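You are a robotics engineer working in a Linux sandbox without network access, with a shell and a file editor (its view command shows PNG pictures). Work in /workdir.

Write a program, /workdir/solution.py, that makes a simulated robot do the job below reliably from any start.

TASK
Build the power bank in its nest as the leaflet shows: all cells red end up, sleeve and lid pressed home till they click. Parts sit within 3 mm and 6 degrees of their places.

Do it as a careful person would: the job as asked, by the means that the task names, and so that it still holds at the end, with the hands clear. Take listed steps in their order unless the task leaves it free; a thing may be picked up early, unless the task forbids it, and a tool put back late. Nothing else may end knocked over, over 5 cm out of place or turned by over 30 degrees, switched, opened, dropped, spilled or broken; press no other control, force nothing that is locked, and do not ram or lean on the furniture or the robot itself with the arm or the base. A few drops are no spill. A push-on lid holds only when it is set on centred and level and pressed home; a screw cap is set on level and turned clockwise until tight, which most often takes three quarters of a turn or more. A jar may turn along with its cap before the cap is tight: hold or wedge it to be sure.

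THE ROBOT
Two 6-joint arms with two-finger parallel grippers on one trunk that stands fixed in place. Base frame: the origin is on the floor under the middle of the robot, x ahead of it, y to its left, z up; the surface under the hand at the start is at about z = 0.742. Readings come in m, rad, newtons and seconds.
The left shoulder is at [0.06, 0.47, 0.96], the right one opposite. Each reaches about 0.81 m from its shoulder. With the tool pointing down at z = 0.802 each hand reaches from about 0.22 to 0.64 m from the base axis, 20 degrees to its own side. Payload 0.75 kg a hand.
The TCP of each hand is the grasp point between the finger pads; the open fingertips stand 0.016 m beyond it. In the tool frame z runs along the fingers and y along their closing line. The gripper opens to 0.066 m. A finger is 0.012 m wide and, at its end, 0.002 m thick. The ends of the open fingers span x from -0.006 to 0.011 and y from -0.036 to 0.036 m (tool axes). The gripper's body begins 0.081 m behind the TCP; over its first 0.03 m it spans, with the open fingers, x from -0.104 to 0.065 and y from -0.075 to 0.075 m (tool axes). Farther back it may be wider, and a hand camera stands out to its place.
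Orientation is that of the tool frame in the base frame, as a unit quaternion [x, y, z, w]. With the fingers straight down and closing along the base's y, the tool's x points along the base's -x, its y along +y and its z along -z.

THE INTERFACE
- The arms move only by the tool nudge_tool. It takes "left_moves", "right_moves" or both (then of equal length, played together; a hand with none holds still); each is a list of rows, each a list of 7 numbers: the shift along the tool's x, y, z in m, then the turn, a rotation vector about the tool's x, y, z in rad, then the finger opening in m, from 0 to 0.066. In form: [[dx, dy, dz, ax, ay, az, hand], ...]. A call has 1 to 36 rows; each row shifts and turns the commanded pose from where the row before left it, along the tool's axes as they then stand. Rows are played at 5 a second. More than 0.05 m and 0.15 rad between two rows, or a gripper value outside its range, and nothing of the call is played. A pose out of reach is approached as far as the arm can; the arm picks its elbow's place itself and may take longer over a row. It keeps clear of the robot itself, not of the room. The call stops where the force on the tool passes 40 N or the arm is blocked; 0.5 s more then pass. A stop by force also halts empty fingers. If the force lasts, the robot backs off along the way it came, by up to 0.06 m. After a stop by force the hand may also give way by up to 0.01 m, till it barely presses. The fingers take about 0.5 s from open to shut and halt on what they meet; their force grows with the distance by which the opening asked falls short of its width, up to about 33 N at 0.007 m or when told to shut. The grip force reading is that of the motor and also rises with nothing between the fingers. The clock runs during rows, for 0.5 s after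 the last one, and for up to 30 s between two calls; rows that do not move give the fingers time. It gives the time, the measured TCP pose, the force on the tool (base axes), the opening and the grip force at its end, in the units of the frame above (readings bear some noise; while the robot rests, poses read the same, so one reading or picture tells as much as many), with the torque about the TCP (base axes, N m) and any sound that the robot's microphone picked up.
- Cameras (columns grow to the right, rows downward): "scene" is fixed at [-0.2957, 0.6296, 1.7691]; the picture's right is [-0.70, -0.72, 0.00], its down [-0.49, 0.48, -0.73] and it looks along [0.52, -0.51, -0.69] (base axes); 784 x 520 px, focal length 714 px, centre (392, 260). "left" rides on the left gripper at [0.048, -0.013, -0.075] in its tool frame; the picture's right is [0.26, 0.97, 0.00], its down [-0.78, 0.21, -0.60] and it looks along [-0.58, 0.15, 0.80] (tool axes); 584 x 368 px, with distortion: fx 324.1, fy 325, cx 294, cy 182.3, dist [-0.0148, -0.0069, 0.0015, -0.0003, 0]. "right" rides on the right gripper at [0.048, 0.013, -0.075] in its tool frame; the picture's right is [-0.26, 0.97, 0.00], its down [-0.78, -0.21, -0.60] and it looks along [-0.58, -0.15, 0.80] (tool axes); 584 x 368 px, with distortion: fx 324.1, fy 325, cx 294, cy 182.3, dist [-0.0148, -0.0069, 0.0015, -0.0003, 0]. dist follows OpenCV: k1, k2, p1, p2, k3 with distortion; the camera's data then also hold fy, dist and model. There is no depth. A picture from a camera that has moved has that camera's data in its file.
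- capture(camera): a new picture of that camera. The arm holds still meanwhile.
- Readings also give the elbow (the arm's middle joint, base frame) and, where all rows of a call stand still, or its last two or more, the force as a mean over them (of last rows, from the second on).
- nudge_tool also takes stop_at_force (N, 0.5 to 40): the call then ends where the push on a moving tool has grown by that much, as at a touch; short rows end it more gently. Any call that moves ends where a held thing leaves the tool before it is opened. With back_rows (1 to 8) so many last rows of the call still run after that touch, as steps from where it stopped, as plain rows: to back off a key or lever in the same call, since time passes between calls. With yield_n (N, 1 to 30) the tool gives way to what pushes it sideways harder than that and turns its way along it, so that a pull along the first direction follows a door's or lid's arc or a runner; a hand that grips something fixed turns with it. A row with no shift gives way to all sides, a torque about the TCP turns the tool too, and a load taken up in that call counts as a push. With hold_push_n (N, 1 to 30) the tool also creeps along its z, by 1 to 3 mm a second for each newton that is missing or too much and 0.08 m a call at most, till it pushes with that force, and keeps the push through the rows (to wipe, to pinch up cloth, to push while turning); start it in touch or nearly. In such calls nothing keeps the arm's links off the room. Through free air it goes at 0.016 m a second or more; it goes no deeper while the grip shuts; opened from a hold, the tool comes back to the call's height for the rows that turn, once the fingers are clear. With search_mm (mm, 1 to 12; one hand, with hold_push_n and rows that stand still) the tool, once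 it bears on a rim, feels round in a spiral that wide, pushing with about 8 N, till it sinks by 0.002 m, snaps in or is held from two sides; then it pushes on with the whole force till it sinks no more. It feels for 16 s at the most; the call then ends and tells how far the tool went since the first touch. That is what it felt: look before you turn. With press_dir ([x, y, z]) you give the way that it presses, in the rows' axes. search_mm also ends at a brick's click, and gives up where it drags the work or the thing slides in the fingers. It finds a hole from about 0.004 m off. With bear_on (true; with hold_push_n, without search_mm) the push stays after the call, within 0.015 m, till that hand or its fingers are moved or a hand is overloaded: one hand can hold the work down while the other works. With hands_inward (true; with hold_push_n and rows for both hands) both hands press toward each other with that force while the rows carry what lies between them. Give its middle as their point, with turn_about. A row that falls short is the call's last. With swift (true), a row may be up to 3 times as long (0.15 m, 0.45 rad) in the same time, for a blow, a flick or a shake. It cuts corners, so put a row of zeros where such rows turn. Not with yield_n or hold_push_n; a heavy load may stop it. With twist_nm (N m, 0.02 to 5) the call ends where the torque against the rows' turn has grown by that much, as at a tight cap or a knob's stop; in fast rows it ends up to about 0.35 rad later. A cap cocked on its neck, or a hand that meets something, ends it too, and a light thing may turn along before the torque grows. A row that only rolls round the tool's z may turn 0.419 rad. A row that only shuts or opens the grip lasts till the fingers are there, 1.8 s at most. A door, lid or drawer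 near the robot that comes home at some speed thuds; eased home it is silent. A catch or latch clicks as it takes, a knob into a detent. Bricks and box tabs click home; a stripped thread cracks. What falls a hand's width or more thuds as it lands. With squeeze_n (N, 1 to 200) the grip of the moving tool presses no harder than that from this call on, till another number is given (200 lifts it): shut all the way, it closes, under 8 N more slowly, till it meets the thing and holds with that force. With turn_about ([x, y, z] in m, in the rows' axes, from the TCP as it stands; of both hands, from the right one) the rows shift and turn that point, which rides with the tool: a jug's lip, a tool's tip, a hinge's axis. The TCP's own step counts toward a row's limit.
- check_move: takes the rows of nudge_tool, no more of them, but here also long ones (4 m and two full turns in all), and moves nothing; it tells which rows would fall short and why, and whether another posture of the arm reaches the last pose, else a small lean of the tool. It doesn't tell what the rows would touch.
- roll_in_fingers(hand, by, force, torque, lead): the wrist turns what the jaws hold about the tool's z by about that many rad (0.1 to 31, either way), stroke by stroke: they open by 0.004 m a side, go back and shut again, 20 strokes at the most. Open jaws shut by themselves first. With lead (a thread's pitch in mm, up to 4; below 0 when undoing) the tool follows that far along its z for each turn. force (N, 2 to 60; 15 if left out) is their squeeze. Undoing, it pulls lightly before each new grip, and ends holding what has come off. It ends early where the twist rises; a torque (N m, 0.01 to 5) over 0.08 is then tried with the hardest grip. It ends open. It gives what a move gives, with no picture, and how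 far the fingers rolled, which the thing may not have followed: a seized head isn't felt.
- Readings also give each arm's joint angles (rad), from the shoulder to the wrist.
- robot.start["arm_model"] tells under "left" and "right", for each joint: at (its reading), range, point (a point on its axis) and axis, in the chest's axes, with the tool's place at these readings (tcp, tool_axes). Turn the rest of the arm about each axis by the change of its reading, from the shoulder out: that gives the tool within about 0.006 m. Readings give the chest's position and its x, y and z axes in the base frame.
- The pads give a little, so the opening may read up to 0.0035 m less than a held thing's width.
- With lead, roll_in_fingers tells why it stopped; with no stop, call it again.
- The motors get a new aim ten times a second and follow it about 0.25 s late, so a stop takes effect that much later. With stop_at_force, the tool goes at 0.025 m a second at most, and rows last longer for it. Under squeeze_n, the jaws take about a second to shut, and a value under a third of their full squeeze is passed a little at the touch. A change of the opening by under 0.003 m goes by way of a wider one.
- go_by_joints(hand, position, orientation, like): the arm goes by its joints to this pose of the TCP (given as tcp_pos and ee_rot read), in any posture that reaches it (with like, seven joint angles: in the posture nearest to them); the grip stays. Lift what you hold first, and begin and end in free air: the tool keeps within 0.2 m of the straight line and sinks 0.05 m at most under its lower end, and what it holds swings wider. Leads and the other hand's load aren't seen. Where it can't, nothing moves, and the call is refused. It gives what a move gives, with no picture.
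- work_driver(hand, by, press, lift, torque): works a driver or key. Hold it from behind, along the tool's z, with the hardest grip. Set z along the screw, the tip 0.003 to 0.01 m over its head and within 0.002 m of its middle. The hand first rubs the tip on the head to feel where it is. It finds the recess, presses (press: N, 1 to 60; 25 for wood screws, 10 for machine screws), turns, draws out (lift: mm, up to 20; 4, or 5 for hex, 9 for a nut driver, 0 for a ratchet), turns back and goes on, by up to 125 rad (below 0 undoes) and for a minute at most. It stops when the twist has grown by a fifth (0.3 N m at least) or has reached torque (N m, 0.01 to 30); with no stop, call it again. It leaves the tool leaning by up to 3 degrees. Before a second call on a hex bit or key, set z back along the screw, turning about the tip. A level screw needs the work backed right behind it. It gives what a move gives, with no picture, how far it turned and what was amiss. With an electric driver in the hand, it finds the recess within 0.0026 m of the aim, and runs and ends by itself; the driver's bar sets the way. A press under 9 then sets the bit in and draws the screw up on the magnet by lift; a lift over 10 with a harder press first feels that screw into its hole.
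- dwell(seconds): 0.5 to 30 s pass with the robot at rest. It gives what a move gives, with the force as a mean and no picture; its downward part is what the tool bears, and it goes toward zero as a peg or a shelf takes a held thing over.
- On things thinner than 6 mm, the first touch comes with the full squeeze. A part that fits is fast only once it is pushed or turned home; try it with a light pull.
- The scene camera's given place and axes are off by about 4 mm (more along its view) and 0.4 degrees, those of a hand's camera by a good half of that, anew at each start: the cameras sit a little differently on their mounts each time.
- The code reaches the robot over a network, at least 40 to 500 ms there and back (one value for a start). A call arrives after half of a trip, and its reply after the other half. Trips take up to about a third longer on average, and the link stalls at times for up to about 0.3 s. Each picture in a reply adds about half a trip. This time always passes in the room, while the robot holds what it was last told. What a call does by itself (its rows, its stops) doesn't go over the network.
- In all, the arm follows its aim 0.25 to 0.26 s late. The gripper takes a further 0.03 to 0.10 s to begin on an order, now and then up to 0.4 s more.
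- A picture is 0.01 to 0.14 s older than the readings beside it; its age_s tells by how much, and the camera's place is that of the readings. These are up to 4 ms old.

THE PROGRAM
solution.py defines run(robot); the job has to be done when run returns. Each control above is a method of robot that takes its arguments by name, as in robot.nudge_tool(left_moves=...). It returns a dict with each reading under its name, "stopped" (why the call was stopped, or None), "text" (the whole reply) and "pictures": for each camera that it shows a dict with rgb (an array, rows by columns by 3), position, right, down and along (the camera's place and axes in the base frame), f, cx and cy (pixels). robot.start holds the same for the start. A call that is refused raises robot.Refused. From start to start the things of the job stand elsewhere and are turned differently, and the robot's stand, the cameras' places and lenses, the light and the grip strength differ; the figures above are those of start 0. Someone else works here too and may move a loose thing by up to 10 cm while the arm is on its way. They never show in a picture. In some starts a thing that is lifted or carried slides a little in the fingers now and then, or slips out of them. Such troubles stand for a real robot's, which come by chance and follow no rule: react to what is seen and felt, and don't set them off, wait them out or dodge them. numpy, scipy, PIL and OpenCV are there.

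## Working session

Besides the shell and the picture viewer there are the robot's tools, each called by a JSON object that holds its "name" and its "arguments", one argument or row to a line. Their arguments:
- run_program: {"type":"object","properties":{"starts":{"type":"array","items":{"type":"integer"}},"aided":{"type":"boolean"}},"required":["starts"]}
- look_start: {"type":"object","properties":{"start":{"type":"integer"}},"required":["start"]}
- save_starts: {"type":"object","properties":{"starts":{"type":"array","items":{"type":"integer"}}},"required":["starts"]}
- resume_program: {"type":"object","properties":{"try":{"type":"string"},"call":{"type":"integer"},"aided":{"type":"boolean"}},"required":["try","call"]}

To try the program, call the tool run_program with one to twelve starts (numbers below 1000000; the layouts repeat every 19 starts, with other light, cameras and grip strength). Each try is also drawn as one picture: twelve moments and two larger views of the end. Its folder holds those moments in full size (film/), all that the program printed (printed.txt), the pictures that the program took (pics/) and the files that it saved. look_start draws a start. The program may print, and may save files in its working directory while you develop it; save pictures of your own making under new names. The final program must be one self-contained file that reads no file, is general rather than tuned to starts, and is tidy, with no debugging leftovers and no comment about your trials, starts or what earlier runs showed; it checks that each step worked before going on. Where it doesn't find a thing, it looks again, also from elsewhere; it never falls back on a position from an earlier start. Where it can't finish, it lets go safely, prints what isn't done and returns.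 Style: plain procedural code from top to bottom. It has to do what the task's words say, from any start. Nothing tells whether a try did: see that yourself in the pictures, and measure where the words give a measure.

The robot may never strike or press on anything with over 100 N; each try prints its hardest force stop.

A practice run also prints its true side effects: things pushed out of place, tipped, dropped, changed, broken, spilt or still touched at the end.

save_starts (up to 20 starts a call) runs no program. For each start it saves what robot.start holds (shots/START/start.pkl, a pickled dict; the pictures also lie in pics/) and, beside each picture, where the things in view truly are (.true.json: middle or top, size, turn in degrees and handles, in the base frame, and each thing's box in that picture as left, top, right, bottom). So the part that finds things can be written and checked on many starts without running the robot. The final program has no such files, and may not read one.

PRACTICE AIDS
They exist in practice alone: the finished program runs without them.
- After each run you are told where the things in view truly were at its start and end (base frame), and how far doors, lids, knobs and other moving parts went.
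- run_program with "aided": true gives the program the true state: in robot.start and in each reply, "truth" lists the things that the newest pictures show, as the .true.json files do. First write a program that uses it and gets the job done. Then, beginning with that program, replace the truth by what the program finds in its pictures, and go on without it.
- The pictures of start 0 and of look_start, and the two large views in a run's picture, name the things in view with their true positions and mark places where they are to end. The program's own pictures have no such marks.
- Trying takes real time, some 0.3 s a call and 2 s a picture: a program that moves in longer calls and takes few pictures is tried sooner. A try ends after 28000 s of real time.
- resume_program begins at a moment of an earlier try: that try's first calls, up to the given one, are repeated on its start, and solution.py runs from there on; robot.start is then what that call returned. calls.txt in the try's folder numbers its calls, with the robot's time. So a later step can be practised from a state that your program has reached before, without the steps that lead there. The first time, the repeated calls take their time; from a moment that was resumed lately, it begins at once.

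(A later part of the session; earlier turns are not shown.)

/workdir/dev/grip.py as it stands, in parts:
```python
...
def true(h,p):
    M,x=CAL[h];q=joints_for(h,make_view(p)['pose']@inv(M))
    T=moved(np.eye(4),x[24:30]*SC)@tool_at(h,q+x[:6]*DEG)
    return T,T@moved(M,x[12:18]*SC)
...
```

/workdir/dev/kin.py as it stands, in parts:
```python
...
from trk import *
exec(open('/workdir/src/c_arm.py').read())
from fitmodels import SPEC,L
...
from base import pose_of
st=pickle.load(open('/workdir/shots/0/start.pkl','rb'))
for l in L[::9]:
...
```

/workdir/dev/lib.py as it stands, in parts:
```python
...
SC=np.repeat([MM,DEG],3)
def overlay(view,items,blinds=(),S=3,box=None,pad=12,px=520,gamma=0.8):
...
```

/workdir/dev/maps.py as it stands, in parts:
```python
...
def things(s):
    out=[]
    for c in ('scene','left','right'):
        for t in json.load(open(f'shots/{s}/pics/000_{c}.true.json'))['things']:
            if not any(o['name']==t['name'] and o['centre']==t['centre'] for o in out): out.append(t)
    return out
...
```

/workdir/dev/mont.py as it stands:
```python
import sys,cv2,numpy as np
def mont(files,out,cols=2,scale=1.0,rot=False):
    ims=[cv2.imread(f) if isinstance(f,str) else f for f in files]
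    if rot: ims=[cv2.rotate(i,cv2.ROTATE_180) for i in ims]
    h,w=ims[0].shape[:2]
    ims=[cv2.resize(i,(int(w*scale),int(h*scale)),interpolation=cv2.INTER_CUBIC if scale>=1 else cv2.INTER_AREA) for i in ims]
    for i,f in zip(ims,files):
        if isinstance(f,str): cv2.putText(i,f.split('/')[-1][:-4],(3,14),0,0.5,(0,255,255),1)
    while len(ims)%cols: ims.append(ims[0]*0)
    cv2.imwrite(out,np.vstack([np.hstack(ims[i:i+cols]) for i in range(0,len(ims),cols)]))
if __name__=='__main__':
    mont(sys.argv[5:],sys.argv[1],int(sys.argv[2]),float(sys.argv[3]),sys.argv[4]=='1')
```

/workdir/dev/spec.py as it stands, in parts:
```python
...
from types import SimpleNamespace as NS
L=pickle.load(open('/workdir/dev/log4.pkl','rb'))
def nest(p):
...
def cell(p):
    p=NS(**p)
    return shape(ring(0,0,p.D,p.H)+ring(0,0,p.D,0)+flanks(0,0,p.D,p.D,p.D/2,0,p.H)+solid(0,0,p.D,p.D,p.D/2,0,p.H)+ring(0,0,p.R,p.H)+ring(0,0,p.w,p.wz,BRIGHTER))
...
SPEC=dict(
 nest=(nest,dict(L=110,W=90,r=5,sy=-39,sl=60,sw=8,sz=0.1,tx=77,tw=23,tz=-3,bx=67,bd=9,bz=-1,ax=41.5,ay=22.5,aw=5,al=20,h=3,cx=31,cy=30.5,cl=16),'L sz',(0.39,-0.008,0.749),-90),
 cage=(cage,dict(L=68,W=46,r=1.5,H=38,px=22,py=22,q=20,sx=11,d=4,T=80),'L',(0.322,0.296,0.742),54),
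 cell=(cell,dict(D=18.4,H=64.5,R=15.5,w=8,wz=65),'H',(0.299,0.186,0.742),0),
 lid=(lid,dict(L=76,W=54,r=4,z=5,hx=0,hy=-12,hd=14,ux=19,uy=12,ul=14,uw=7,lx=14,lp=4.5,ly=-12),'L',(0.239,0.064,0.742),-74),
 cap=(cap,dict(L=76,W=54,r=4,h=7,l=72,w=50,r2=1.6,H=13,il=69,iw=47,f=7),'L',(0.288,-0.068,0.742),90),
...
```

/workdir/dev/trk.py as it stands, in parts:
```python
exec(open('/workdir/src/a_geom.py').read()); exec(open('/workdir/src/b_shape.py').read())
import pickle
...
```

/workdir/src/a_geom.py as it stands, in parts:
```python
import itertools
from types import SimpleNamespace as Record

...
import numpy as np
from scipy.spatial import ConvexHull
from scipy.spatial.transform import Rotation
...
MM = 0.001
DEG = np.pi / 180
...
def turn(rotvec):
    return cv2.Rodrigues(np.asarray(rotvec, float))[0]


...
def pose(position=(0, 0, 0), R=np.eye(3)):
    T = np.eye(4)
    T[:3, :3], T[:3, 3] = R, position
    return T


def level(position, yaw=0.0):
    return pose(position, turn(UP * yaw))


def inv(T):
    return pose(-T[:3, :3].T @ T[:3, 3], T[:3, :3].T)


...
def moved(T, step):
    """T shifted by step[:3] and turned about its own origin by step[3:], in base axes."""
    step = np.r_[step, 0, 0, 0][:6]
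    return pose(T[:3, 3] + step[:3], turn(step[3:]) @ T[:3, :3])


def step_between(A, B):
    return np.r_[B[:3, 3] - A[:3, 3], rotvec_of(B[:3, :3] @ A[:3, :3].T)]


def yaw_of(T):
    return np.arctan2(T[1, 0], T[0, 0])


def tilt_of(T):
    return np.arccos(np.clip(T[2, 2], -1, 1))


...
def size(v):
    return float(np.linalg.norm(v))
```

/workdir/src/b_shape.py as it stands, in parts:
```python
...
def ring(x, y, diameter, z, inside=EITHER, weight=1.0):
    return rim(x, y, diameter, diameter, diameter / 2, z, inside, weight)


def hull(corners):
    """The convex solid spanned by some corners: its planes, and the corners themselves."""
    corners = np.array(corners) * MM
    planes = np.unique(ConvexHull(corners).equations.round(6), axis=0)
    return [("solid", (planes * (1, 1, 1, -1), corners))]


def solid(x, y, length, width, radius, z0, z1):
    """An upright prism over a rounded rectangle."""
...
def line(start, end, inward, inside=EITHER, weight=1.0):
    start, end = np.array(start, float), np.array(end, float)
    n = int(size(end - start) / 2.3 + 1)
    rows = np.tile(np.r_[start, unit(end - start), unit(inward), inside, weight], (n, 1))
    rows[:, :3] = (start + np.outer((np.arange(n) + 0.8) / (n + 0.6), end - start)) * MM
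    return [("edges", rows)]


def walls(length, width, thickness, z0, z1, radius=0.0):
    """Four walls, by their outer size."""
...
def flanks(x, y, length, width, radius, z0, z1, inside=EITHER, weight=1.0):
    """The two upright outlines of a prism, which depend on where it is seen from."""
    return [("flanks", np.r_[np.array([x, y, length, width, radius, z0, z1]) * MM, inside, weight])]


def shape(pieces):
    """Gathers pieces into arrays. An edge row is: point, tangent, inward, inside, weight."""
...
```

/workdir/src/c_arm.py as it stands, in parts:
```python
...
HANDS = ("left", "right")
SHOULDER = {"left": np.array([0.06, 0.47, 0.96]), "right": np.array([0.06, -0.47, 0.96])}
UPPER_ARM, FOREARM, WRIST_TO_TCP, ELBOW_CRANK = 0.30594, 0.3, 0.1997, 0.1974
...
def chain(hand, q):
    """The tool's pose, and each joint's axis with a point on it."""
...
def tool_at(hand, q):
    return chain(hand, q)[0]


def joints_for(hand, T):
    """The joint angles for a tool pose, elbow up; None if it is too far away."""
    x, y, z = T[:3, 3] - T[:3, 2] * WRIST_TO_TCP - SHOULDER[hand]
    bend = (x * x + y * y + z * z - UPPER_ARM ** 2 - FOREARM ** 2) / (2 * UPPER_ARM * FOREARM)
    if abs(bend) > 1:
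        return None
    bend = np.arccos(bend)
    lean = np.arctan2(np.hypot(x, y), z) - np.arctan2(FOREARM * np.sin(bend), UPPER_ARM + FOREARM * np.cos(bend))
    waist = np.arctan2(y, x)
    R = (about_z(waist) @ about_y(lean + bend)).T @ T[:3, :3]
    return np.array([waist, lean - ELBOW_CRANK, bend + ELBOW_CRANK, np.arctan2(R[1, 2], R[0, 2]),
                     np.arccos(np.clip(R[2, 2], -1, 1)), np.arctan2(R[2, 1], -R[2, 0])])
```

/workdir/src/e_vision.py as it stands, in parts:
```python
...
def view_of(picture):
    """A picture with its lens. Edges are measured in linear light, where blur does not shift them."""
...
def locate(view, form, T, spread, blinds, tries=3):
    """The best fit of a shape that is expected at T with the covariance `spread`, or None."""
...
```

```bash
cd /workdir; python3 - <<'E'
import sys
sys.path.insert(0,'/workdir/dev')
from spec import *
par,idx,Ts=pickle.load(open('dev/fit2_cell.pkl','rb'))
ims=[]
for i,T in zip(idx,Ts):
    v=view_of(L[i][2]);v.pose=v.stated;ims.append(overlay(v,[(cell(par),T)],px=420,S=4))
for i,l in enumerate(L):
    if l[0]=='button':
        v=view_of(l[2]);rgb=l[2]['rgb'].astype(int);m=(rgb[...,0]-rgb[...,2]>90)&(rgb[...,0]-rgb[...,1]>50)
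        n,lab,st,ce=cv2.connectedComponentsWithStats(m.astype('u1'));print(i,l[1],st[1:,4].max() if n>1 else 0)
        if n>1 and len(ims)<5:
            c=ce[1+st[1:,4].argmax()];ims.append(cv2.resize(cv2.getRectSubPix(l[2]['rgb'][:,:,::-1].copy(),(60,60),tuple(c))[::-1,::-1],(420,420),interpolation=cv2.INTER_CUBIC))
for s,h,c in ((3,'left',(300,330)),(14,'left',(0,0)),(13,'left',(0,0))):
    d=pickle.load(open(f'shots/{s}/start.pkl','rb'));t=[t for t in json.load(open(f'shots/{s}/pics/000_{h}.true.json'))['things'] if t['name']=='cell' and t['tilt']>30 and 'box' in t]
    b=max((x['box'] for x in t),key=lambda b:(b[2]-b[0])*(b[3]-b[1]));c=((b[0]+b[2])/2,(b[1]+b[3])/2)
    ims.append(cv2.resize(cv2.getRectSubPix(d['pictures'][h]['rgb'][:,:,::-1].copy(),(120,120),tuple(c))[::-1,::-1],(420,420),interpolation=cv2.INTER_CUBIC))
mont(ims,'v/a.png',4)
E
```

```text
24 right 0
25 right 721
```

View /workdir/v/a.png

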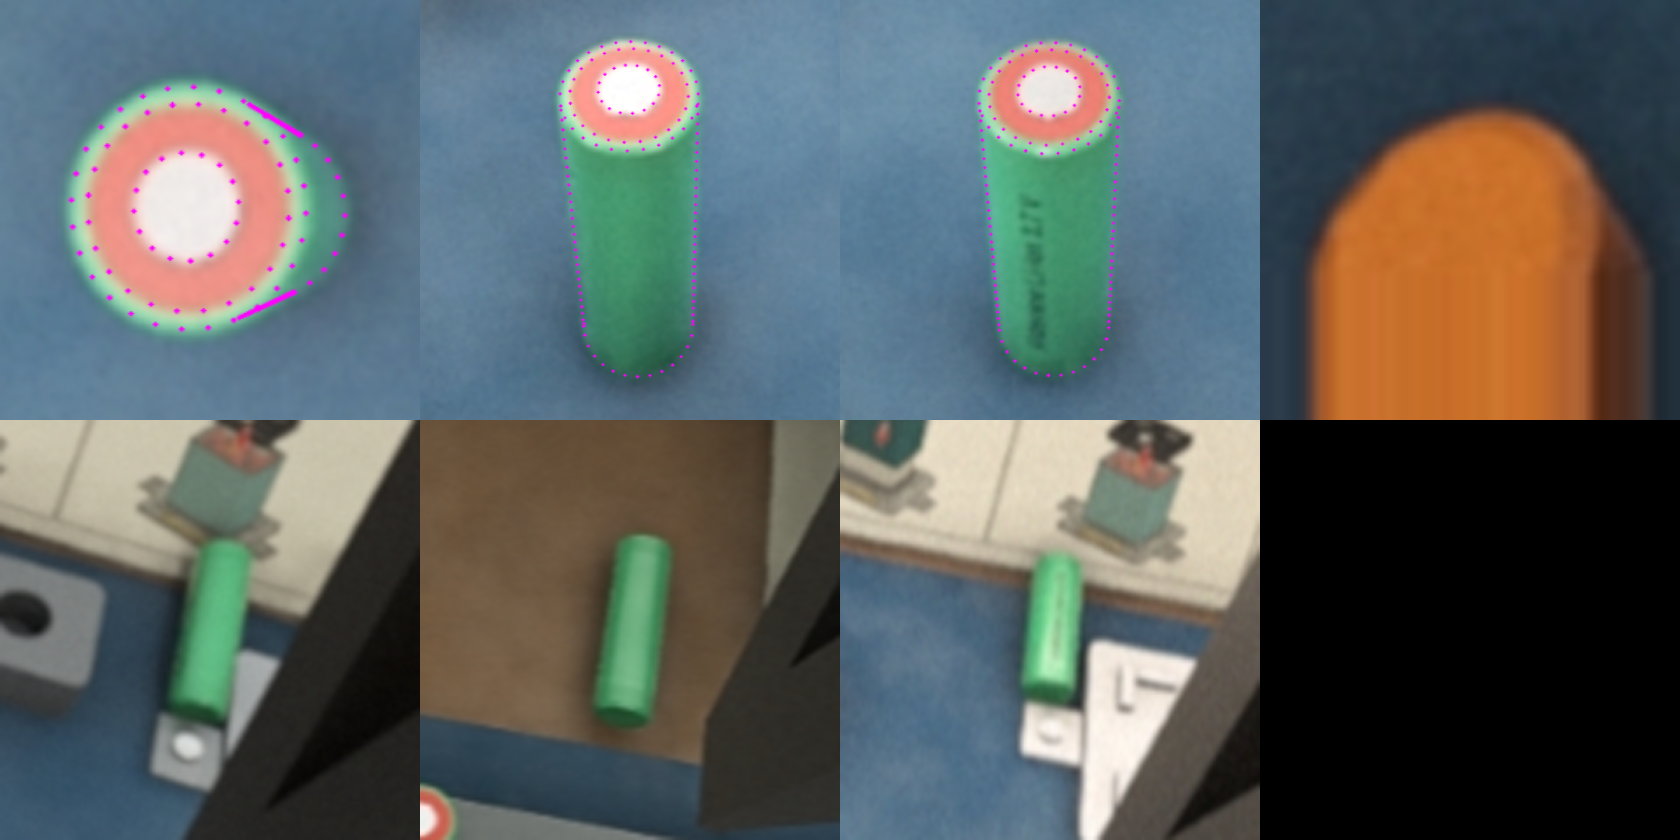

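```bash
cd /workdir; git init -q 2>/dev/null; mv src/c_arm.py src/d_kin.py; sed -i 's#src/c_arm.py#src/d_kin.py#' dev/*.py
cat > src/c_parts.py <<'E'
# ----------------------------------------------------------------------------
# The kit, the things around it and the gripper, as shapes.
# ----------------------------------------------------------------------------

TABLE = 0.742
SIDES = (1, -1)
POCKETS = [(x, y) for x in (-22, 0, 22) for y in (-11, 11)]
SWITCH = (0, -11.5)
TIP = np.array([3.6, 0, 16.0]) * MM
TIP_HALF_WIDTH = 4.9 * MM
WIDE_OPEN = 66 * MM


def block(x, y, length, width, radius, z0, z1, inside=EITHER, weight=1.0):
    return solid(x, y, length, width, radius, z0, z1) + rim(x, y, length, width, radius, z1, inside, weight)


def cylinder(diameter, height):
    radius = diameter / 2
    return (block(0, 0, diameter, diameter, radius, 0, height) + ring(0, 0, diameter, 0)
            + flanks(0, 0, diameter, diameter, radius, 0, height))


def nest_shape():
    """The nest's origin is the middle of its plate's top; the yellow stripe lies toward -y."""
    pieces = block(0, 0, 110, 91.9, 5, -6, 0, BRIGHTER) + rim(0, -40.25, 60.7, 8.2, 0, 0.1)
    for k in SIDES:
        pieces += solid(k * 66, 0, 22, 23.5, 0, -6, -3) + line((k * 77, -11, -3), (k * 77, 11, -3), (-k, 0, 0), BRIGHTER)
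        for m in SIDES:
            pieces += line((k * 57, m * 11.75, -3), (k * 76, m * 11.75, -3), (0, -m, 0), BRIGHTER)
            pieces += block(k * 41.6, m * 23.5, 5, 19.1, 0, 0, 4.1, BRIGHTER, 0.5)
            pieces += block(k * 30.6, m * 30.55, 14.8, 5, 0, 0, 4.1, BRIGHTER, 0.5)
    return shape(pieces)


def cap_shape():
    return shape(block(0, 0, 76, 54, 3.5, 0, 7.9) + rim(0, 0, 76, 54, 3.5, 0, EITHER, 0.3)
                 + rim(0, 0, 72, 50, 2.2, 13.7, BRIGHTER) + rim(0, 0, 69.6, 47.4, 0, 13.7, DARKER)
                 + rim(0, 0, 69.6, 47.4, 0, 8.05, BRIGHTER, 0.5) + walls(72, 50, 1.2, 7.9, 13.7, 1))


def green_shape():
    pieces = block(0, 0, 67.5, 45.6, 2.2, 0, 1.6)
    for x, y in POCKETS:
        pieces += ring(x, y, 9.5, 2.46, BRIGHTER)
    return shape(pieces)


def cage_shape():
    pieces = (rim(0, 0, 68, 46, 2.5, 36, BRIGHTER) + rim(0, 0, 68, 46, 2.5, 0, BRIGHTER, 0.3)
              + flanks(0, 0, 68, 46, 2.5, 0, 36, BRIGHTER) + walls(68, 46, 2.3, 0, 36, 2)
              + solid(0, 0, 66, 2.6, 0, 0, 36))
    for x, y in POCKETS:
        pieces += rim(x, y, 19.35, 19.35, 0, 36, DARKER)
    for k in SIDES:
        pieces += solid(k * 11, 0, 2.6, 44, 0, 0, 36) + block(k * 11, 0, 4, 4, 2, 36, 79.5, BRIGHTER)
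        pieces += flanks(k * 11, 0, 4, 4, 2, 36, 79, EITHER, 0.7)
    return shape(pieces)


def cell_shape():
    return shape(cylinder(18.4, 64.4) + ring(0, 0, 15.7, 64.5, DARKER) + ring(0, 0, 8, 65, BRIGHTER))


def blue_shape():
    pieces = block(0, 0, 66, 44, 2.3, 0, 1.6)
    for k in SIDES:
        pieces += ring(k * 11, 0, 5.6, 1.6, DARKER, 2) + block(k * 27, 0, 4.9, 36, 0, 1.6, 6.7)
        pieces += rim(k * 27, 0, 4.9, 36, 0, 1.6, DARKER, 0.5)
    return shape(pieces)


def red_shape():
    pieces = (block(0, 0, 66, 44, 2.3, 0, 1.6) + block(-22, -11, 9.5, 9.5, 0, 1.6, 2.4)
              + block(22, -11, 9, 9, 0, 1.6, 5.7) + block(*SWITCH, 7.9, 7.9, 0, 1.6, 3.65, BRIGHTER)
              + block(*SWITCH, 4.8, 4.8, 2.4, 3.65, 7.35, DARKER))
    for k in SIDES:
        pieces += ring(k * 11, 0, 5.55, 1.6, DARKER, 2) + block(k * 19, 12, 14.7, 7.25, 0, 1.6, 10.1, BRIGHTER)
    return shape(pieces)


def sleeve_shape():
    return shape(rim(0, 0, 76, 53.9, 4.2, 79.4, BRIGHTER) + rim(0, 0, 72.75, 50.7, 2.7, 79.4, DARKER)
                 + rim(0, 0, 76, 53.9, 4.2, 0, EITHER, 0.7) + flanks(0, 0, 76, 53.9, 4.2, 0, 79.4)
                 + walls(76, 54, 1.6, 0, 79.4, 3))


def lid_shape():
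    pieces = block(0, 0, 76, 54, 4.3, 4, 13) + solid(0, 0, 72, 50, 2, 0, 4) + ring(*SWITCH, 14.5, 13, DARKER)
    for k in SIDES:
        pieces += rim(k * 19, 12, 15.25, 7.8, 0, 13, DARKER)
    for k in range(4):
        pieces += ring(14.2 + 4.57 * k, -12, 2.9, 13, BRIGHTER)
    return shape(pieces)


def stand_shape():
    pieces = block(0, 0, 250, 44, 5, 0, 23)
    for k in range(6):
        pieces += ring(40 * k - 100, 0, 20, 23, DARKER)
    return shape(pieces)


def leaflet_shape():
    """A tent card whose printed face looks toward -y."""
    pieces = hull([(k * 210, y, z) for k in SIDES for y, z in ((-96, 0), (96, 0), (0, 265))])
    pieces += line((-210, -96.2, 0), (210, -96.2, 0), (0, 0.3, 1), BRIGHTER)
    for k in SIDES:
        pieces += line((k * 210, -96.2, 0), (k * 210, -0.2, 265), (-k, 0, 0))
    form = shape(pieces)
    form["edges"] = form["edges"][::3]
    return form


def finger_solids(side, gap):
    """A finger's blade and its root, in the tool frame; `gap` is the opening in millimetres."""
    blade = [(-1.3, 0, 16), (8.5, 0, 16), (-1.3, 2.2, 16), (8.5, 2.2, 16), (-26, 6.4, -50), (22, 6.4, -50),
             (-22, 27, -50), (22, 27, -50), (-16, 21.5, -30), (17.8, 21.5, -30)]
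    root = [(x, y, z) for x, z in ((-26, -50), (-22, -78), (22, -78), (31, -56), (31, -46), (20, -34))
            for y in (6.4, 28)]
    return [piece for part in (blade, root) for piece in hull([(x, side * (y + gap / 2), z) for x, y, z in part])]


@lru_cache(64)
def jaws_shape(gap):
    pieces = []
    for k in SIDES:
        y = k * gap / 2
        pieces += finger_solids(k, gap)
        pieces += line((-1.3, y - k * 0.1, 16), (-14.05, y + k * 3.35, -20), (0.3, k, 0), DARKER)
        pieces += line((8.52, y + k * 2.2, 16), (14.85, y + k * 15.25, -15), (-1, 0, -0.3), DARKER)
        pieces += line((-0.3, y - k * 0.1, 16), (7.5, y - k * 0.1, 16), (0, k, -1), DARKER, 2)
    return shape(pieces)


def hand_shape():
    """The gripper without its fingers: rail, camera, front bracket and wrist."""
    return shape(solid(-3, 0, 68, 152, 0, -108, -75) + solid(48, 0, 38, 50, 0, -100, -67)
                 + solid(-82, 0, 74, 52, 0, -145, -94) + solid(-12, 0, 76, 76, 0, -215, -105))
E
cat > src/f_belief.py <<'E'
# ----------------------------------------------------------------------------
# Belief. One Kalman filter holds the errors of both arms and of all things.
# Each arm has 24 of them: joint zeros, camera mount, base, and a small wobble
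# of the tool that fades as the arm moves on. Each thing has six.
# ----------------------------------------------------------------------------

def spread_of(shift, angle):
    """A pose covariance from standard deviations in millimetres and degrees."""
    return np.diag(np.r_[np.broadcast_to(shift, 3) * MM, np.broadcast_to(angle, 3) * DEG] ** 2)


WOBBLE = spread_of(0.2, 0.08)
ARM_SPREAD = block_diag(np.eye(6) * (2 * DEG) ** 2, spread_of(3, 0.3), spread_of(2.5, 0.3), WOBBLE)


def carried_to(origin, point):
    """Turns a step about `origin` into the same step about `point`."""
    X = np.eye(6)
    X[:3, 3:] = np.cross(np.eye(3), point - origin).T
    return X


def tool_pose(arm, joints=None):
    """Where the tool truly is at these motor angles; at the present ones if none are given."""
    return moved(arm.base @ tool_at(arm.hand, (arm.joints if joints is None else joints) + arm.zeros), arm.wobble)


def motor_angles(arm, T):
    """The motor angles that truly put the tool at T; takes one pose or a stack of them."""
    wobbled = np.array(T)
    wobbled[..., :3, 3] -= arm.wobble[:3]
    wobbled[..., :3, :3] = turn(-arm.wobble[3:]) @ wobbled[..., :3, :3]
    return joints_for(arm.hand, inv(arm.base) @ wobbled) - arm.zeros


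def pose_of(thing):
    """A thing's pose in the base frame. While it is held, its own record is in the tool frame."""
    return tool_pose(thing.holder) @ thing.pose if thing.holder else thing.pose


def tool_errors(job, arm, point):
    """How the filter's errors move a point that rides on the tool."""
    tool, J = jacobian(arm.hand, arm.joints + arm.zeros)
    rows = np.zeros((6, len(job.spread)))
    X = carried_to(tool[:3, 3], point)
    rows[:, arm.slot:arm.slot + 24] = np.c_[X @ J, np.zeros((6, 6)), carried_to(SHOULDER[arm.hand], point), X]
    return rows


def errors_in_view(job, arm, thing):
    """How the filter's errors move a thing against this arm's camera."""
    point, tool = pose_of(thing)[:3, 3], tool_pose(arm)
    rows = -tool_errors(job, arm, point)
    rows[:, arm.slot + 6:arm.slot + 12] = -carried_to((tool @ arm.mount)[:3, 3], point) @ np.kron(np.eye(2), tool[:3, :3])
    if thing.holder:
        rows += tool_errors(job, thing.holder, point)
    if thing.slot is not None:
        axes = tool_pose(thing.holder)[:3, :3] if thing.holder else np.eye(3)
        rows[:, thing.slot:thing.slot + 6] = np.kron(np.eye(2), axes)
    return rows


def believe(job, thing, T, spread, holder=None):
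    """Starts a thing's estimate anew."""
    own = slice(thing.slot, thing.slot + 6)
    thing.pose, thing.holder = T, holder
    job.spread[own, :] = job.spread[:, own] = 0
    job.spread[own, own] = spread


def doubt(job, thing, spread):
    """Allows for a thing having been shifted a little."""
    job.spread[thing.slot:thing.slot + 6, thing.slot:thing.slot + 6] += spread


def set_joints(job, arm, joints):
    keep = np.exp(-size(joints - arm.joints) / 0.5)
    own = slice(arm.slot + 18, arm.slot + 24)
    arm.joints, arm.wobble = joints, arm.wobble * keep
    job.spread[own, :] *= keep
    job.spread[:, own] *= keep
    job.spread[own, own] += (1 - keep * keep) * WOBBLE


def correct(job, errors):
    for arm in job.arms.values():
        zeros, mount, base, wobble = errors[arm.slot:arm.slot + 24].reshape(4, 6)
        shoulder = pose(SHOULDER[arm.hand])
        arm.zeros, arm.mount, arm.wobble = arm.zeros + zeros, moved(arm.mount, mount), arm.wobble + wobble
        arm.base = moved(shoulder, base) @ inv(shoulder) @ arm.base
    for thing in job.things:
        if thing.pose is not None:
            thing.pose = moved(thing.pose, errors[thing.slot:thing.slot + 6])


def absorb(job, view, thing, fit):
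    """Takes a fit into the filter. A second pass and some added doubt make up for large corrections."""
    seen = inv(view.pose) @ fit.pose
    rows = errors_in_view(job, view.arm, thing)
    gain = job.spread @ rows.T @ np.linalg.inv(np.eye(6) + fit.knowledge @ rows @ job.spread @ rows.T)
    total = np.zeros(len(job.spread))
    for _ in range(2):
        miss = step_between(pose_of(thing), view.pose @ seen) + rows @ total
        errors = gain @ (fit.knowledge @ miss + fit.gradient) - total
        correct(job, errors)
        total += errors
        view.pose = tool_pose(view.arm) @ view.arm.mount
    job.spread -= gain @ fit.knowledge @ rows @ job.spread
    job.spread = (job.spread + job.spread.T) / 2 + np.diag((0.04 * total) ** 2)
E
python3 - <<'E'
s=open('/workdir/src/a_geom.py').read()
s=s.replace("from types import","from functools import lru_cache\nfrom types import").replace("from scipy.spatial import ConvexHull","from scipy.linalg import block_diag\nfrom scipy.spatial import ConvexHull")
open('/workdir/src/a_geom.py','w').write(s)
s=open('/workdir/src/d_kin.py').read()
a=s.index('def joints_for')
s=s[:a]+'''def jacobian(hand, q):
    tool, axes, points = chain(hand, q)
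    return tool, np.c_[np.cross(axes, tool[:3, 3] - points), axes].T


def joints_for(hand, T):
    """The joint angles for a tool pose or a stack of poses, elbow up; NaN where it is too far away."""
    x, y, z = np.moveaxis(T[..., :3, 3] - T[..., :3, 2] * WRIST_TO_TCP - SHOULDER[hand], -1, 0)
    bend = (x * x + y * y + z * z - UPPER_ARM ** 2 - FOREARM ** 2) / (2 * UPPER_ARM * FOREARM)
    bend = np.where(np.abs(bend) <= 1, np.arccos(np.clip(bend, -1, 1)), np.nan)
    lean = np.arctan2(np.hypot(x, y), z) - np.arctan2(FOREARM * np.sin(bend), UPPER_ARM + FOREARM * np.cos(bend))
    waist, pitch = np.arctan2(y, x), lean + bend
    cw, sw, cp, sp = np.cos(waist), np.sin(waist), np.cos(pitch), np.sin(pitch)
    forearm = np.array([[cw * cp, sw * cp, -sp], [-sw, cw, 0 * cw], [cw * sp, sw * sp, cp]])
    R = np.einsum("ij...,...jk->ik...", forearm, T[..., :3, :3])
    return np.stack([waist, lean - ELBOW_CRANK, bend + ELBOW_CRANK, np.arctan2(R[1, 2], R[0, 2]),
                     np.arccos(np.clip(R[2, 2], -1, 1)), np.arctan2(R[2, 1], -R[2, 0])], axis=-1)


def joints_near(hand, q, T, angle_error):
    """Sharpens coarse joint angles by a reading of the tool's pose."""
    weight = np.repeat([1 / (0.05 * MM), 1 / angle_error], 3)
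    for _ in range(2):
        tool, J = jacobian(hand, q)
        q = q + np.linalg.lstsq(np.r_[J * weight[:, None], np.eye(6) / 0.001],
                                np.r_[step_between(tool, T) * weight, np.zeros(6)], rcond=None)[0]
    return q


def joints_read(reply, hand):
    q = np.array(reply[hand + "_joint angles"])[[0, 1, 3, 4, 5, 6]] * ((-1, 1, 1, -1, 1, -1) if hand == "left" else 1)
    T = pose(reply[hand + "_tcp_pos"], Rotation.from_quat(reply[hand + "_ee_rot"]).as_matrix())
    return joints_near(hand, q, T, 0.001)
'''
open('/workdir/src/d_kin.py','w').write(s)
E
cat > dev/t_ekf.py <<'E'
import sys
sys.path.insert(0,'/workdir/dev')
from lib import *
L=pickle.load(open('/workdir/dev/log4.pkl','rb'));st=pickle.load(open('/workdir/shots/0/start.pkl','rb'))
from spec import SPEC
job=Record(arms={},things=[])
for i,h in enumerate(HANDS):
    q=joints_read(st,h);M=inv(tool_at(h,q))@view_of(st['pictures'][h]).stated
    job.arms[h]=Record(hand=h,slot=24*i,joints=q,zeros=np.zeros(6),mount=M,stated_mount=M,base=np.eye(4),wobble=np.zeros(6))
TH={}
for n in SPEC:
    TH[n]=Record(name=n,form=globals()[n+'_shape'](),pose=None,holder=None,slot=48+6*len(TH));job.things.append(TH[n])
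job.spread=block_diag(ARM_SPREAD,ARM_SPREAD,np.zeros((6*len(TH),)*2))
def mk(p,h,r):
    arm=job.arms[h];v=view_of(p);v.arm=arm
    set_joints(job,arm,joints_near(h,joints_read(r,h),v.stated@inv(arm.stated_mount),1e-4));v.pose=tool_pose(arm)@arm.mount;return v
def trk(v,th,blinds,show=True):
    A=errors_in_view(job,v.arm,th);S=A@job.spread@A.T;T=pose_of(th)
    f=locate(v,th.form,T,S*2+spread_of(.2,.2),blinds)
    if f is None: return
    e=step_between(T,f.pose);z=f.knowledge@e+f.gradient
    chi=z@np.linalg.pinv(f.knowledge+f.knowledge@S@f.knowledge)@z
    if show: print(f'{th.name:7s}',v.arm.hand[0],'sup %.2f shown %.2f chi2 %5.1f'%(f.support,f.shown,chi),'e',e/SC,'sd',np.sqrt(np.diag(S))/SC)
    if f.support>.55: absorb(job,v,th,f)
for h in HANDS:
    v=mk(st['pictures'][h],h,st);trk(v,Record(name='jaws',form=jaws_shape(66),pose=np.eye(4),holder=v.arm,slot=None),[])
for i,l in enumerate(L):
    if l[0] not in TH: continue
    th=TH[l[0]];v=mk(l[2],l[1],l[3])
    if th.pose is None:
        par,idx,Ts=pickle.load(open(f'/workdir/dev/fit2_{l[0]}.pkl','rb'));T=v.pose@inv(v.stated)@Ts[idx.index(i)]
        z=SPEC[l[0]][3][2] if l[0]!='nest' else .748
        p=v.pose[:3,3]+(T[:3,3]-v.pose[:3,3])*(z-v.pose[2,3])/(T[2,3]-v.pose[2,3])
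        believe(job,th,level(p,yaw_of(T)),spread_of((20,20,1),(.3,.3,5)))
    trk(v,th,[(jaws_shape(66),tool_pose(v.arm),MM)])
for h,a in job.arms.items(): print(h,a.zeros/DEG,step_between(a.stated_mount,a.mount)/SC,step_between(pose(SHOULDER[h]),a.base@pose(SHOULDER[h]))/SC)
for n,t in TH.items(): print(n,(t.pose[:3,3]-SPEC[n][3])*1000,round(tilt_of(t.pose)/DEG,2))
pickle.dump(job,open('/workdir/dev/job0.pkl','wb'))
E
python3 dev/t_ekf.py
```

```text
jaws    l sup 0.98 shown 1.00 chi2   1.8 e [-1.77  1.97  2.17 -0.07 -0.11  0.17] sd [3.03 3.04 3.01 0.3  0.3  0.3 ]
jaws    r sup 0.91 shown 1.00 chi2   0.9 e [ 2.17 -0.82  1.19 -0.08  0.   -0.08] sd [3.03 3.04 3.01 0.3  0.3  0.3 ]
cage    l sup 0.92 shown 1.00 chi2   1.2 e [ 0.22  0.36 -1.86 -1.97  0.06 -0.  ] sd [28.37 27.32 13.17  2.61  3.03  5.79]
cage    l sup 0.97 shown 1.00 chi2   8.2 e [ 2.23  3.15 -1.02 -1.7   0.96  0.61] sd [1.57 1.38 2.59 0.72 0.55 0.29]
cage    l sup 0.98 shown 1.00 chi2   5.0 e [ 0.03  0.86  0.1  -0.23  0.11 -0.06] sd [0.76 0.86 0.33 0.19 0.2  0.25]
cage    l sup 0.97 shown 1.00 chi2   1.5 e [ 0.01  0.05 -0.12 -0.11  0.01  0.12] sd [0.66 0.63 0.41 0.22 0.21 0.17]
cage    l sup 0.96 shown 0.98 chi2  11.6 e [ 0.42 -1.34 -0.03  0.15  0.02 -0.11] sd [0.77 0.72 0.37 0.21 0.19 0.15]
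cage    l sup 0.99 shown 1.00 chi2  15.8 e [ 0.28 -1.    0.35  0.11 -0.03  0.09] sd [0.42 0.44 0.26 0.15 0.13 0.12]
cell    l sup 0.90 shown 1.00 chi2  43.5 e [ 1.91  2.1  -3.98  2.02 -1.56 -1.2 ] sd [20.84 20.67  1.52  0.4   0.39  5.12]
cell    l sup 0.74 shown 1.00 chi2 108.9 e [ 0.02 -1.3   0.85 -1.56  1.06 -1.64] sd [0.46 0.48 0.65 0.21 0.22 2.98]
cell    l sup 0.76 shown 1.00 chi2  18.1 e [-1.   -0.82  0.42 -0.43  0.38 -0.03] sd [0.39 0.38 0.4  0.14 0.17 1.9 ]
lid     l sup 0.88 shown 1.00 chi2   4.0 e [ 0.09 -0.19  2.71 -0.21  0.23 -0.04] sd [21.32 20.41  1.45  0.37  0.36  5.1 ]
lid     l sup 0.91 shown 1.00 chi2   7.6 e [-0.03  1.09 -0.16  0.01  0.08 -0.07] sd [0.35 0.41 0.39 0.31 0.33 0.15]
lid     l sup 0.90 shown 1.00 chi2  23.5 e [-0.25  1.55 -0.35 -0.02 -0.   -0.09] sd [0.34 0.34 0.31 0.22 0.24 0.13]
lid     l sup 0.91 shown 1.00 chi2  13.6 e [ 0.73  0.54  0.1  -0.26  0.01 -0.01] sd [0.33 0.32 0.29 0.19 0.22 0.11]
lid     l sup 0.93 shown 1.00 chi2   4.5 e [ 0.12  0.41 -0.11  0.19 -0.27  0.11] sd [0.32 0.37 0.32 0.15 0.18 0.11]
nest    l sup 0.95 shown 0.86 chi2   0.5 e [ 0.1   0.   -0.22  0.01  0.26 -0.02] sd [21.41 20.9   1.35  0.35  0.35  5.09]
nest    l sup 0.96 shown 0.72 chi2   5.2 e [-0.45  0.39  0.34  0.   -0.13  0.09] sd [0.37 0.38 0.33 0.17 0.17 0.13]
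nest    l sup 0.90 shown 0.60 chi2   2.9 e [ 0.04  0.4   0.13  0.07 -0.12  0.08] sd [0.29 0.3  0.26 0.14 0.14 0.11]
nest    l sup 0.91 shown 0.72 chi2   9.2 e [-0.43 -0.07  0.35 -0.17 -0.24  0.05] sd [0.29 0.31 0.26 0.13 0.14 0.1 ]
nest    l sup 0.82 shown 0.72 chi2   5.6 e [ 0.31 -0.2  -0.29 -0.19 -0.13 -0.08] sd [0.29 0.33 0.27 0.12 0.13 0.1 ]
nest    r sup 0.97 shown 0.90 chi2   9.4 e [-14.6   -2.61  -1.86   2.13  -0.57  -0.03] sd [23.07 21.56 24.36  3.09  2.56  2.99]
nest    r sup 0.96 shown 0.92 chi2   2.3 e [ 1.27  0.57  0.87  0.09 -0.13 -0.04] sd [1.21 1.32 0.63 0.22 0.23 0.17]
nest    r sup 0.90 shown 0.99 chi2   0.5 e [-0.19  0.12  0.12 -0.05  0.04  0.03] sd [0.48 0.54 0.54 0.17 0.19 0.12]
nest    r sup 0.85 shown 1.00 chi2   2.6 e [0.29 0.36 0.59 0.16 0.08 0.07] sd [0.65 0.65 0.44 0.15 0.22 0.16]
nest    r sup 0.82 shown 1.00 chi2   5.6 e [-0.53  0.37  0.09 -0.02  0.13  0.21] sd [0.38 0.6  0.51 0.15 0.14 0.1 ]
cap     r sup 0.82 shown 0.92 chi2   3.5 e [ 0.01 -0.05 -1.2  -0.28 -0.52 -0.01] sd [20.1  20.1   1.25  0.35  0.36  5.01]
cap     r sup 0.82 shown 0.90 chi2   8.0 e [ 0.51  0.69  0.52  0.15  0.43 -0.02] sd [0.33 0.46 0.41 0.27 0.28 0.14]
cap     r sup 0.80 shown 0.88 chi2  10.9 e [ 0.94 -0.24  0.34  0.01 -0.1  -0.05] sd [0.33 0.36 0.34 0.21 0.2  0.13]
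cap     r sup 0.79 shown 1.00 chi2   3.7 e [-0.36 -0.32 -0.24 -0.11 -0.08  0.04] sd [0.31 0.31 0.29 0.17 0.16 0.11]
cap     r sup 0.84 shown 1.00 chi2  10.6 e [-0.69 -0.08 -0.11  0.07 -0.25  0.  ] sd [0.31 0.29 0.26 0.15 0.17 0.1 ]
cap     r sup 0.78 shown 1.00 chi2   6.3 e [ 0.75 -0.25  0.12 -0.06 -0.02 -0.03] sd [0.32 0.32 0.29 0.12 0.14 0.1 ]
green   r sup 0.91 shown 0.98 chi2   2.1 e [-0.19  0.08  1.58 -0.13  0.19  0.02] sd [20.1  20.12  1.25  0.34  0.35  5.01]
green   r sup 0.94 shown 0.96 chi2   2.2 e [-0.15  0.12  0.32  0.12 -0.12 -0.06] sd [0.3  0.3  0.32 0.26 0.29 0.14]
green   r sup 0.96 shown 0.95 chi2   2.2 e [-0.29  0.12  0.12  0.07 -0.15  0.01] sd [0.29 0.3  0.28 0.2  0.2  0.13]
green   r sup 0.91 shown 1.00 chi2  16.2 e [ 0.21 -1.04 -0.28 -0.06 -0.07  0.09] sd [0.28 0.27 0.25 0.16 0.16 0.11]
green   r sup 0.94 shown 1.00 chi2  13.3 e [ 0.46 -0.67 -0.49 -0.06 -0.07 -0.02] sd [0.26 0.26 0.24 0.15 0.16 0.1 ]
green   r sup 0.94 shown 1.00 chi2   2.5 e [-0.08 -0.08 -0.17 -0.02  0.09  0.16] sd [0.28 0.29 0.24 0.13 0.14 0.1 ]
blue    r sup 0.91 shown 1.00 chi2   1.0 e [-0.02  0.02 -0.05 -0.33  0.01  0.05] sd [20.11 20.12  1.23  0.34  0.35  5.01]
blue    r sup 0.92 shown 1.00 chi2   4.2 e [-0.39  0.2   0.49  0.12  0.03 -0.02] sd [0.31 0.3  0.34 0.26 0.29 0.15]
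blue    r sup 0.97 shown 1.00 chi2   1.1 e [-0.02 -0.12  0.16  0.14 -0.03 -0.01] sd [0.28 0.29 0.28 0.2  0.2  0.13]
blue    r sup 0.96 shown 1.00 chi2   8.0 e [-0.1  -0.7  -0.17 -0.19 -0.05  0.02] sd [0.27 0.27 0.25 0.16 0.16 0.12]
blue    r sup 0.97 shown 1.00 chi2   5.7 e [ 0.25 -0.42 -0.3   0.03 -0.09  0.01] sd [0.25 0.26 0.23 0.15 0.16 0.1 ]
blue    r sup 0.97 shown 1.00 chi2   3.5 e [-0.08 -0.23 -0.3   0.   -0.12 -0.01] sd [0.25 0.24 0.24 0.12 0.13 0.1 ]
red     r sup 0.95 shown 1.00 chi2   4.0 e [ 0.06  0.08  0.57 -0.64  0.18 -0.01] sd [20.13 20.11  1.22  0.35  0.34  5.01]
red     r sup 0.97 shown 1.00 chi2   3.6 e [-0.17 -0.08  0.42  0.22 -0.22 -0.05] sd [0.3  0.3  0.34 0.25 0.25 0.14]
red     r sup 0.97 shown 1.00 chi2   3.9 e [-0.28 -0.31 -0.21  0.11  0.02  0.07] sd [0.27 0.27 0.26 0.19 0.2  0.12]
red     r sup 0.96 shown 1.00 chi2  11.0 e [ 0.27 -0.73 -0.15  0.09 -0.02  0.02] sd [0.25 0.25 0.24 0.17 0.19 0.11]
red     r sup 0.96 shown 1.00 chi2   6.4 e [ 0.32  0.48  0.31  0.06 -0.02 -0.01] sd [0.27 0.27 0.25 0.16 0.18 0.1 ]
red     r sup 0.95 shown 1.00 chi2   6.9 e [ 0.54 -0.06 -0.24  0.13 -0.02 -0.05] sd [0.25 0.25 0.23 0.15 0.16 0.1 ]
sleeve  r sup 0.99 shown 1.00 chi2   0.8 e [-0.38  0.25 -0.68 -0.13 -0.17 -0.03] sd [20.14 20.1   1.19  0.34  0.34  5.01]
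sleeve  r sup 0.85 shown 1.00 chi2   4.3 e [ 0.19 -0.28 -0.43 -0.19 -0.09 -0.21] sd [0.49 0.51 0.34 0.28 0.27 0.14]
sleeve  r sup 0.94 shown 0.99 chi2   3.6 e [ 0.26 -0.08 -0.19  0.15 -0.04 -0.04] sd [0.36 0.36 0.28 0.16 0.15 0.11]
sleeve  r sup 0.93 shown 1.00 chi2   1.4 e [-0.03 -0.12 -0.17 -0.05 -0.08 -0.06] sd [0.4  0.39 0.26 0.14 0.13 0.11]
sleeve  r sup 0.96 shown 1.00 chi2   2.2 e [ 0.39  0.02 -0.09  0.07 -0.05 -0.09] sd [0.38 0.42 0.26 0.14 0.13 0.1 ]
sleeve  r sup 0.96 shown 1.00 chi2   1.0 e [ 0.22  0.05  0.04  0.    0.03 -0.03] sd [0.38 0.39 0.24 0.13 0.12 0.1 ]
left [-1.15  0.1  -0.5   3.49  1.4   2.81] [-2.01 -1.6   2.06 -0.06  0.1   0.19] [-0.57 -3.09 -0.11  0.01  0.15 -0.02]
right [-0.19 -0.98  0.15 -1.01  2.32  1.71] [ 2.21  0.73  1.3   0.02 -0.1  -0.06] [ 1.03  3.46 -0.58 -0.28  0.69 -0.01]
nest [ 7.4   7.68 -1.01] 0.04
cage [-2.68 -0.6   0.97] 0.1
cell [-2.49 -0.2  -1.61] 0.61
lid [-2.86  0.26  0.87] 0.06
cap [-3.53  0.54 -0.89] 0.08
green [-5.15 -0.86  0.75] 0.08
blue [-5.51 -1.76  0.01] 0.08
red [-6.86 -1.41  0.67] 0.15
sleeve [-7.35 -0.08 -0.64] 0.2
```

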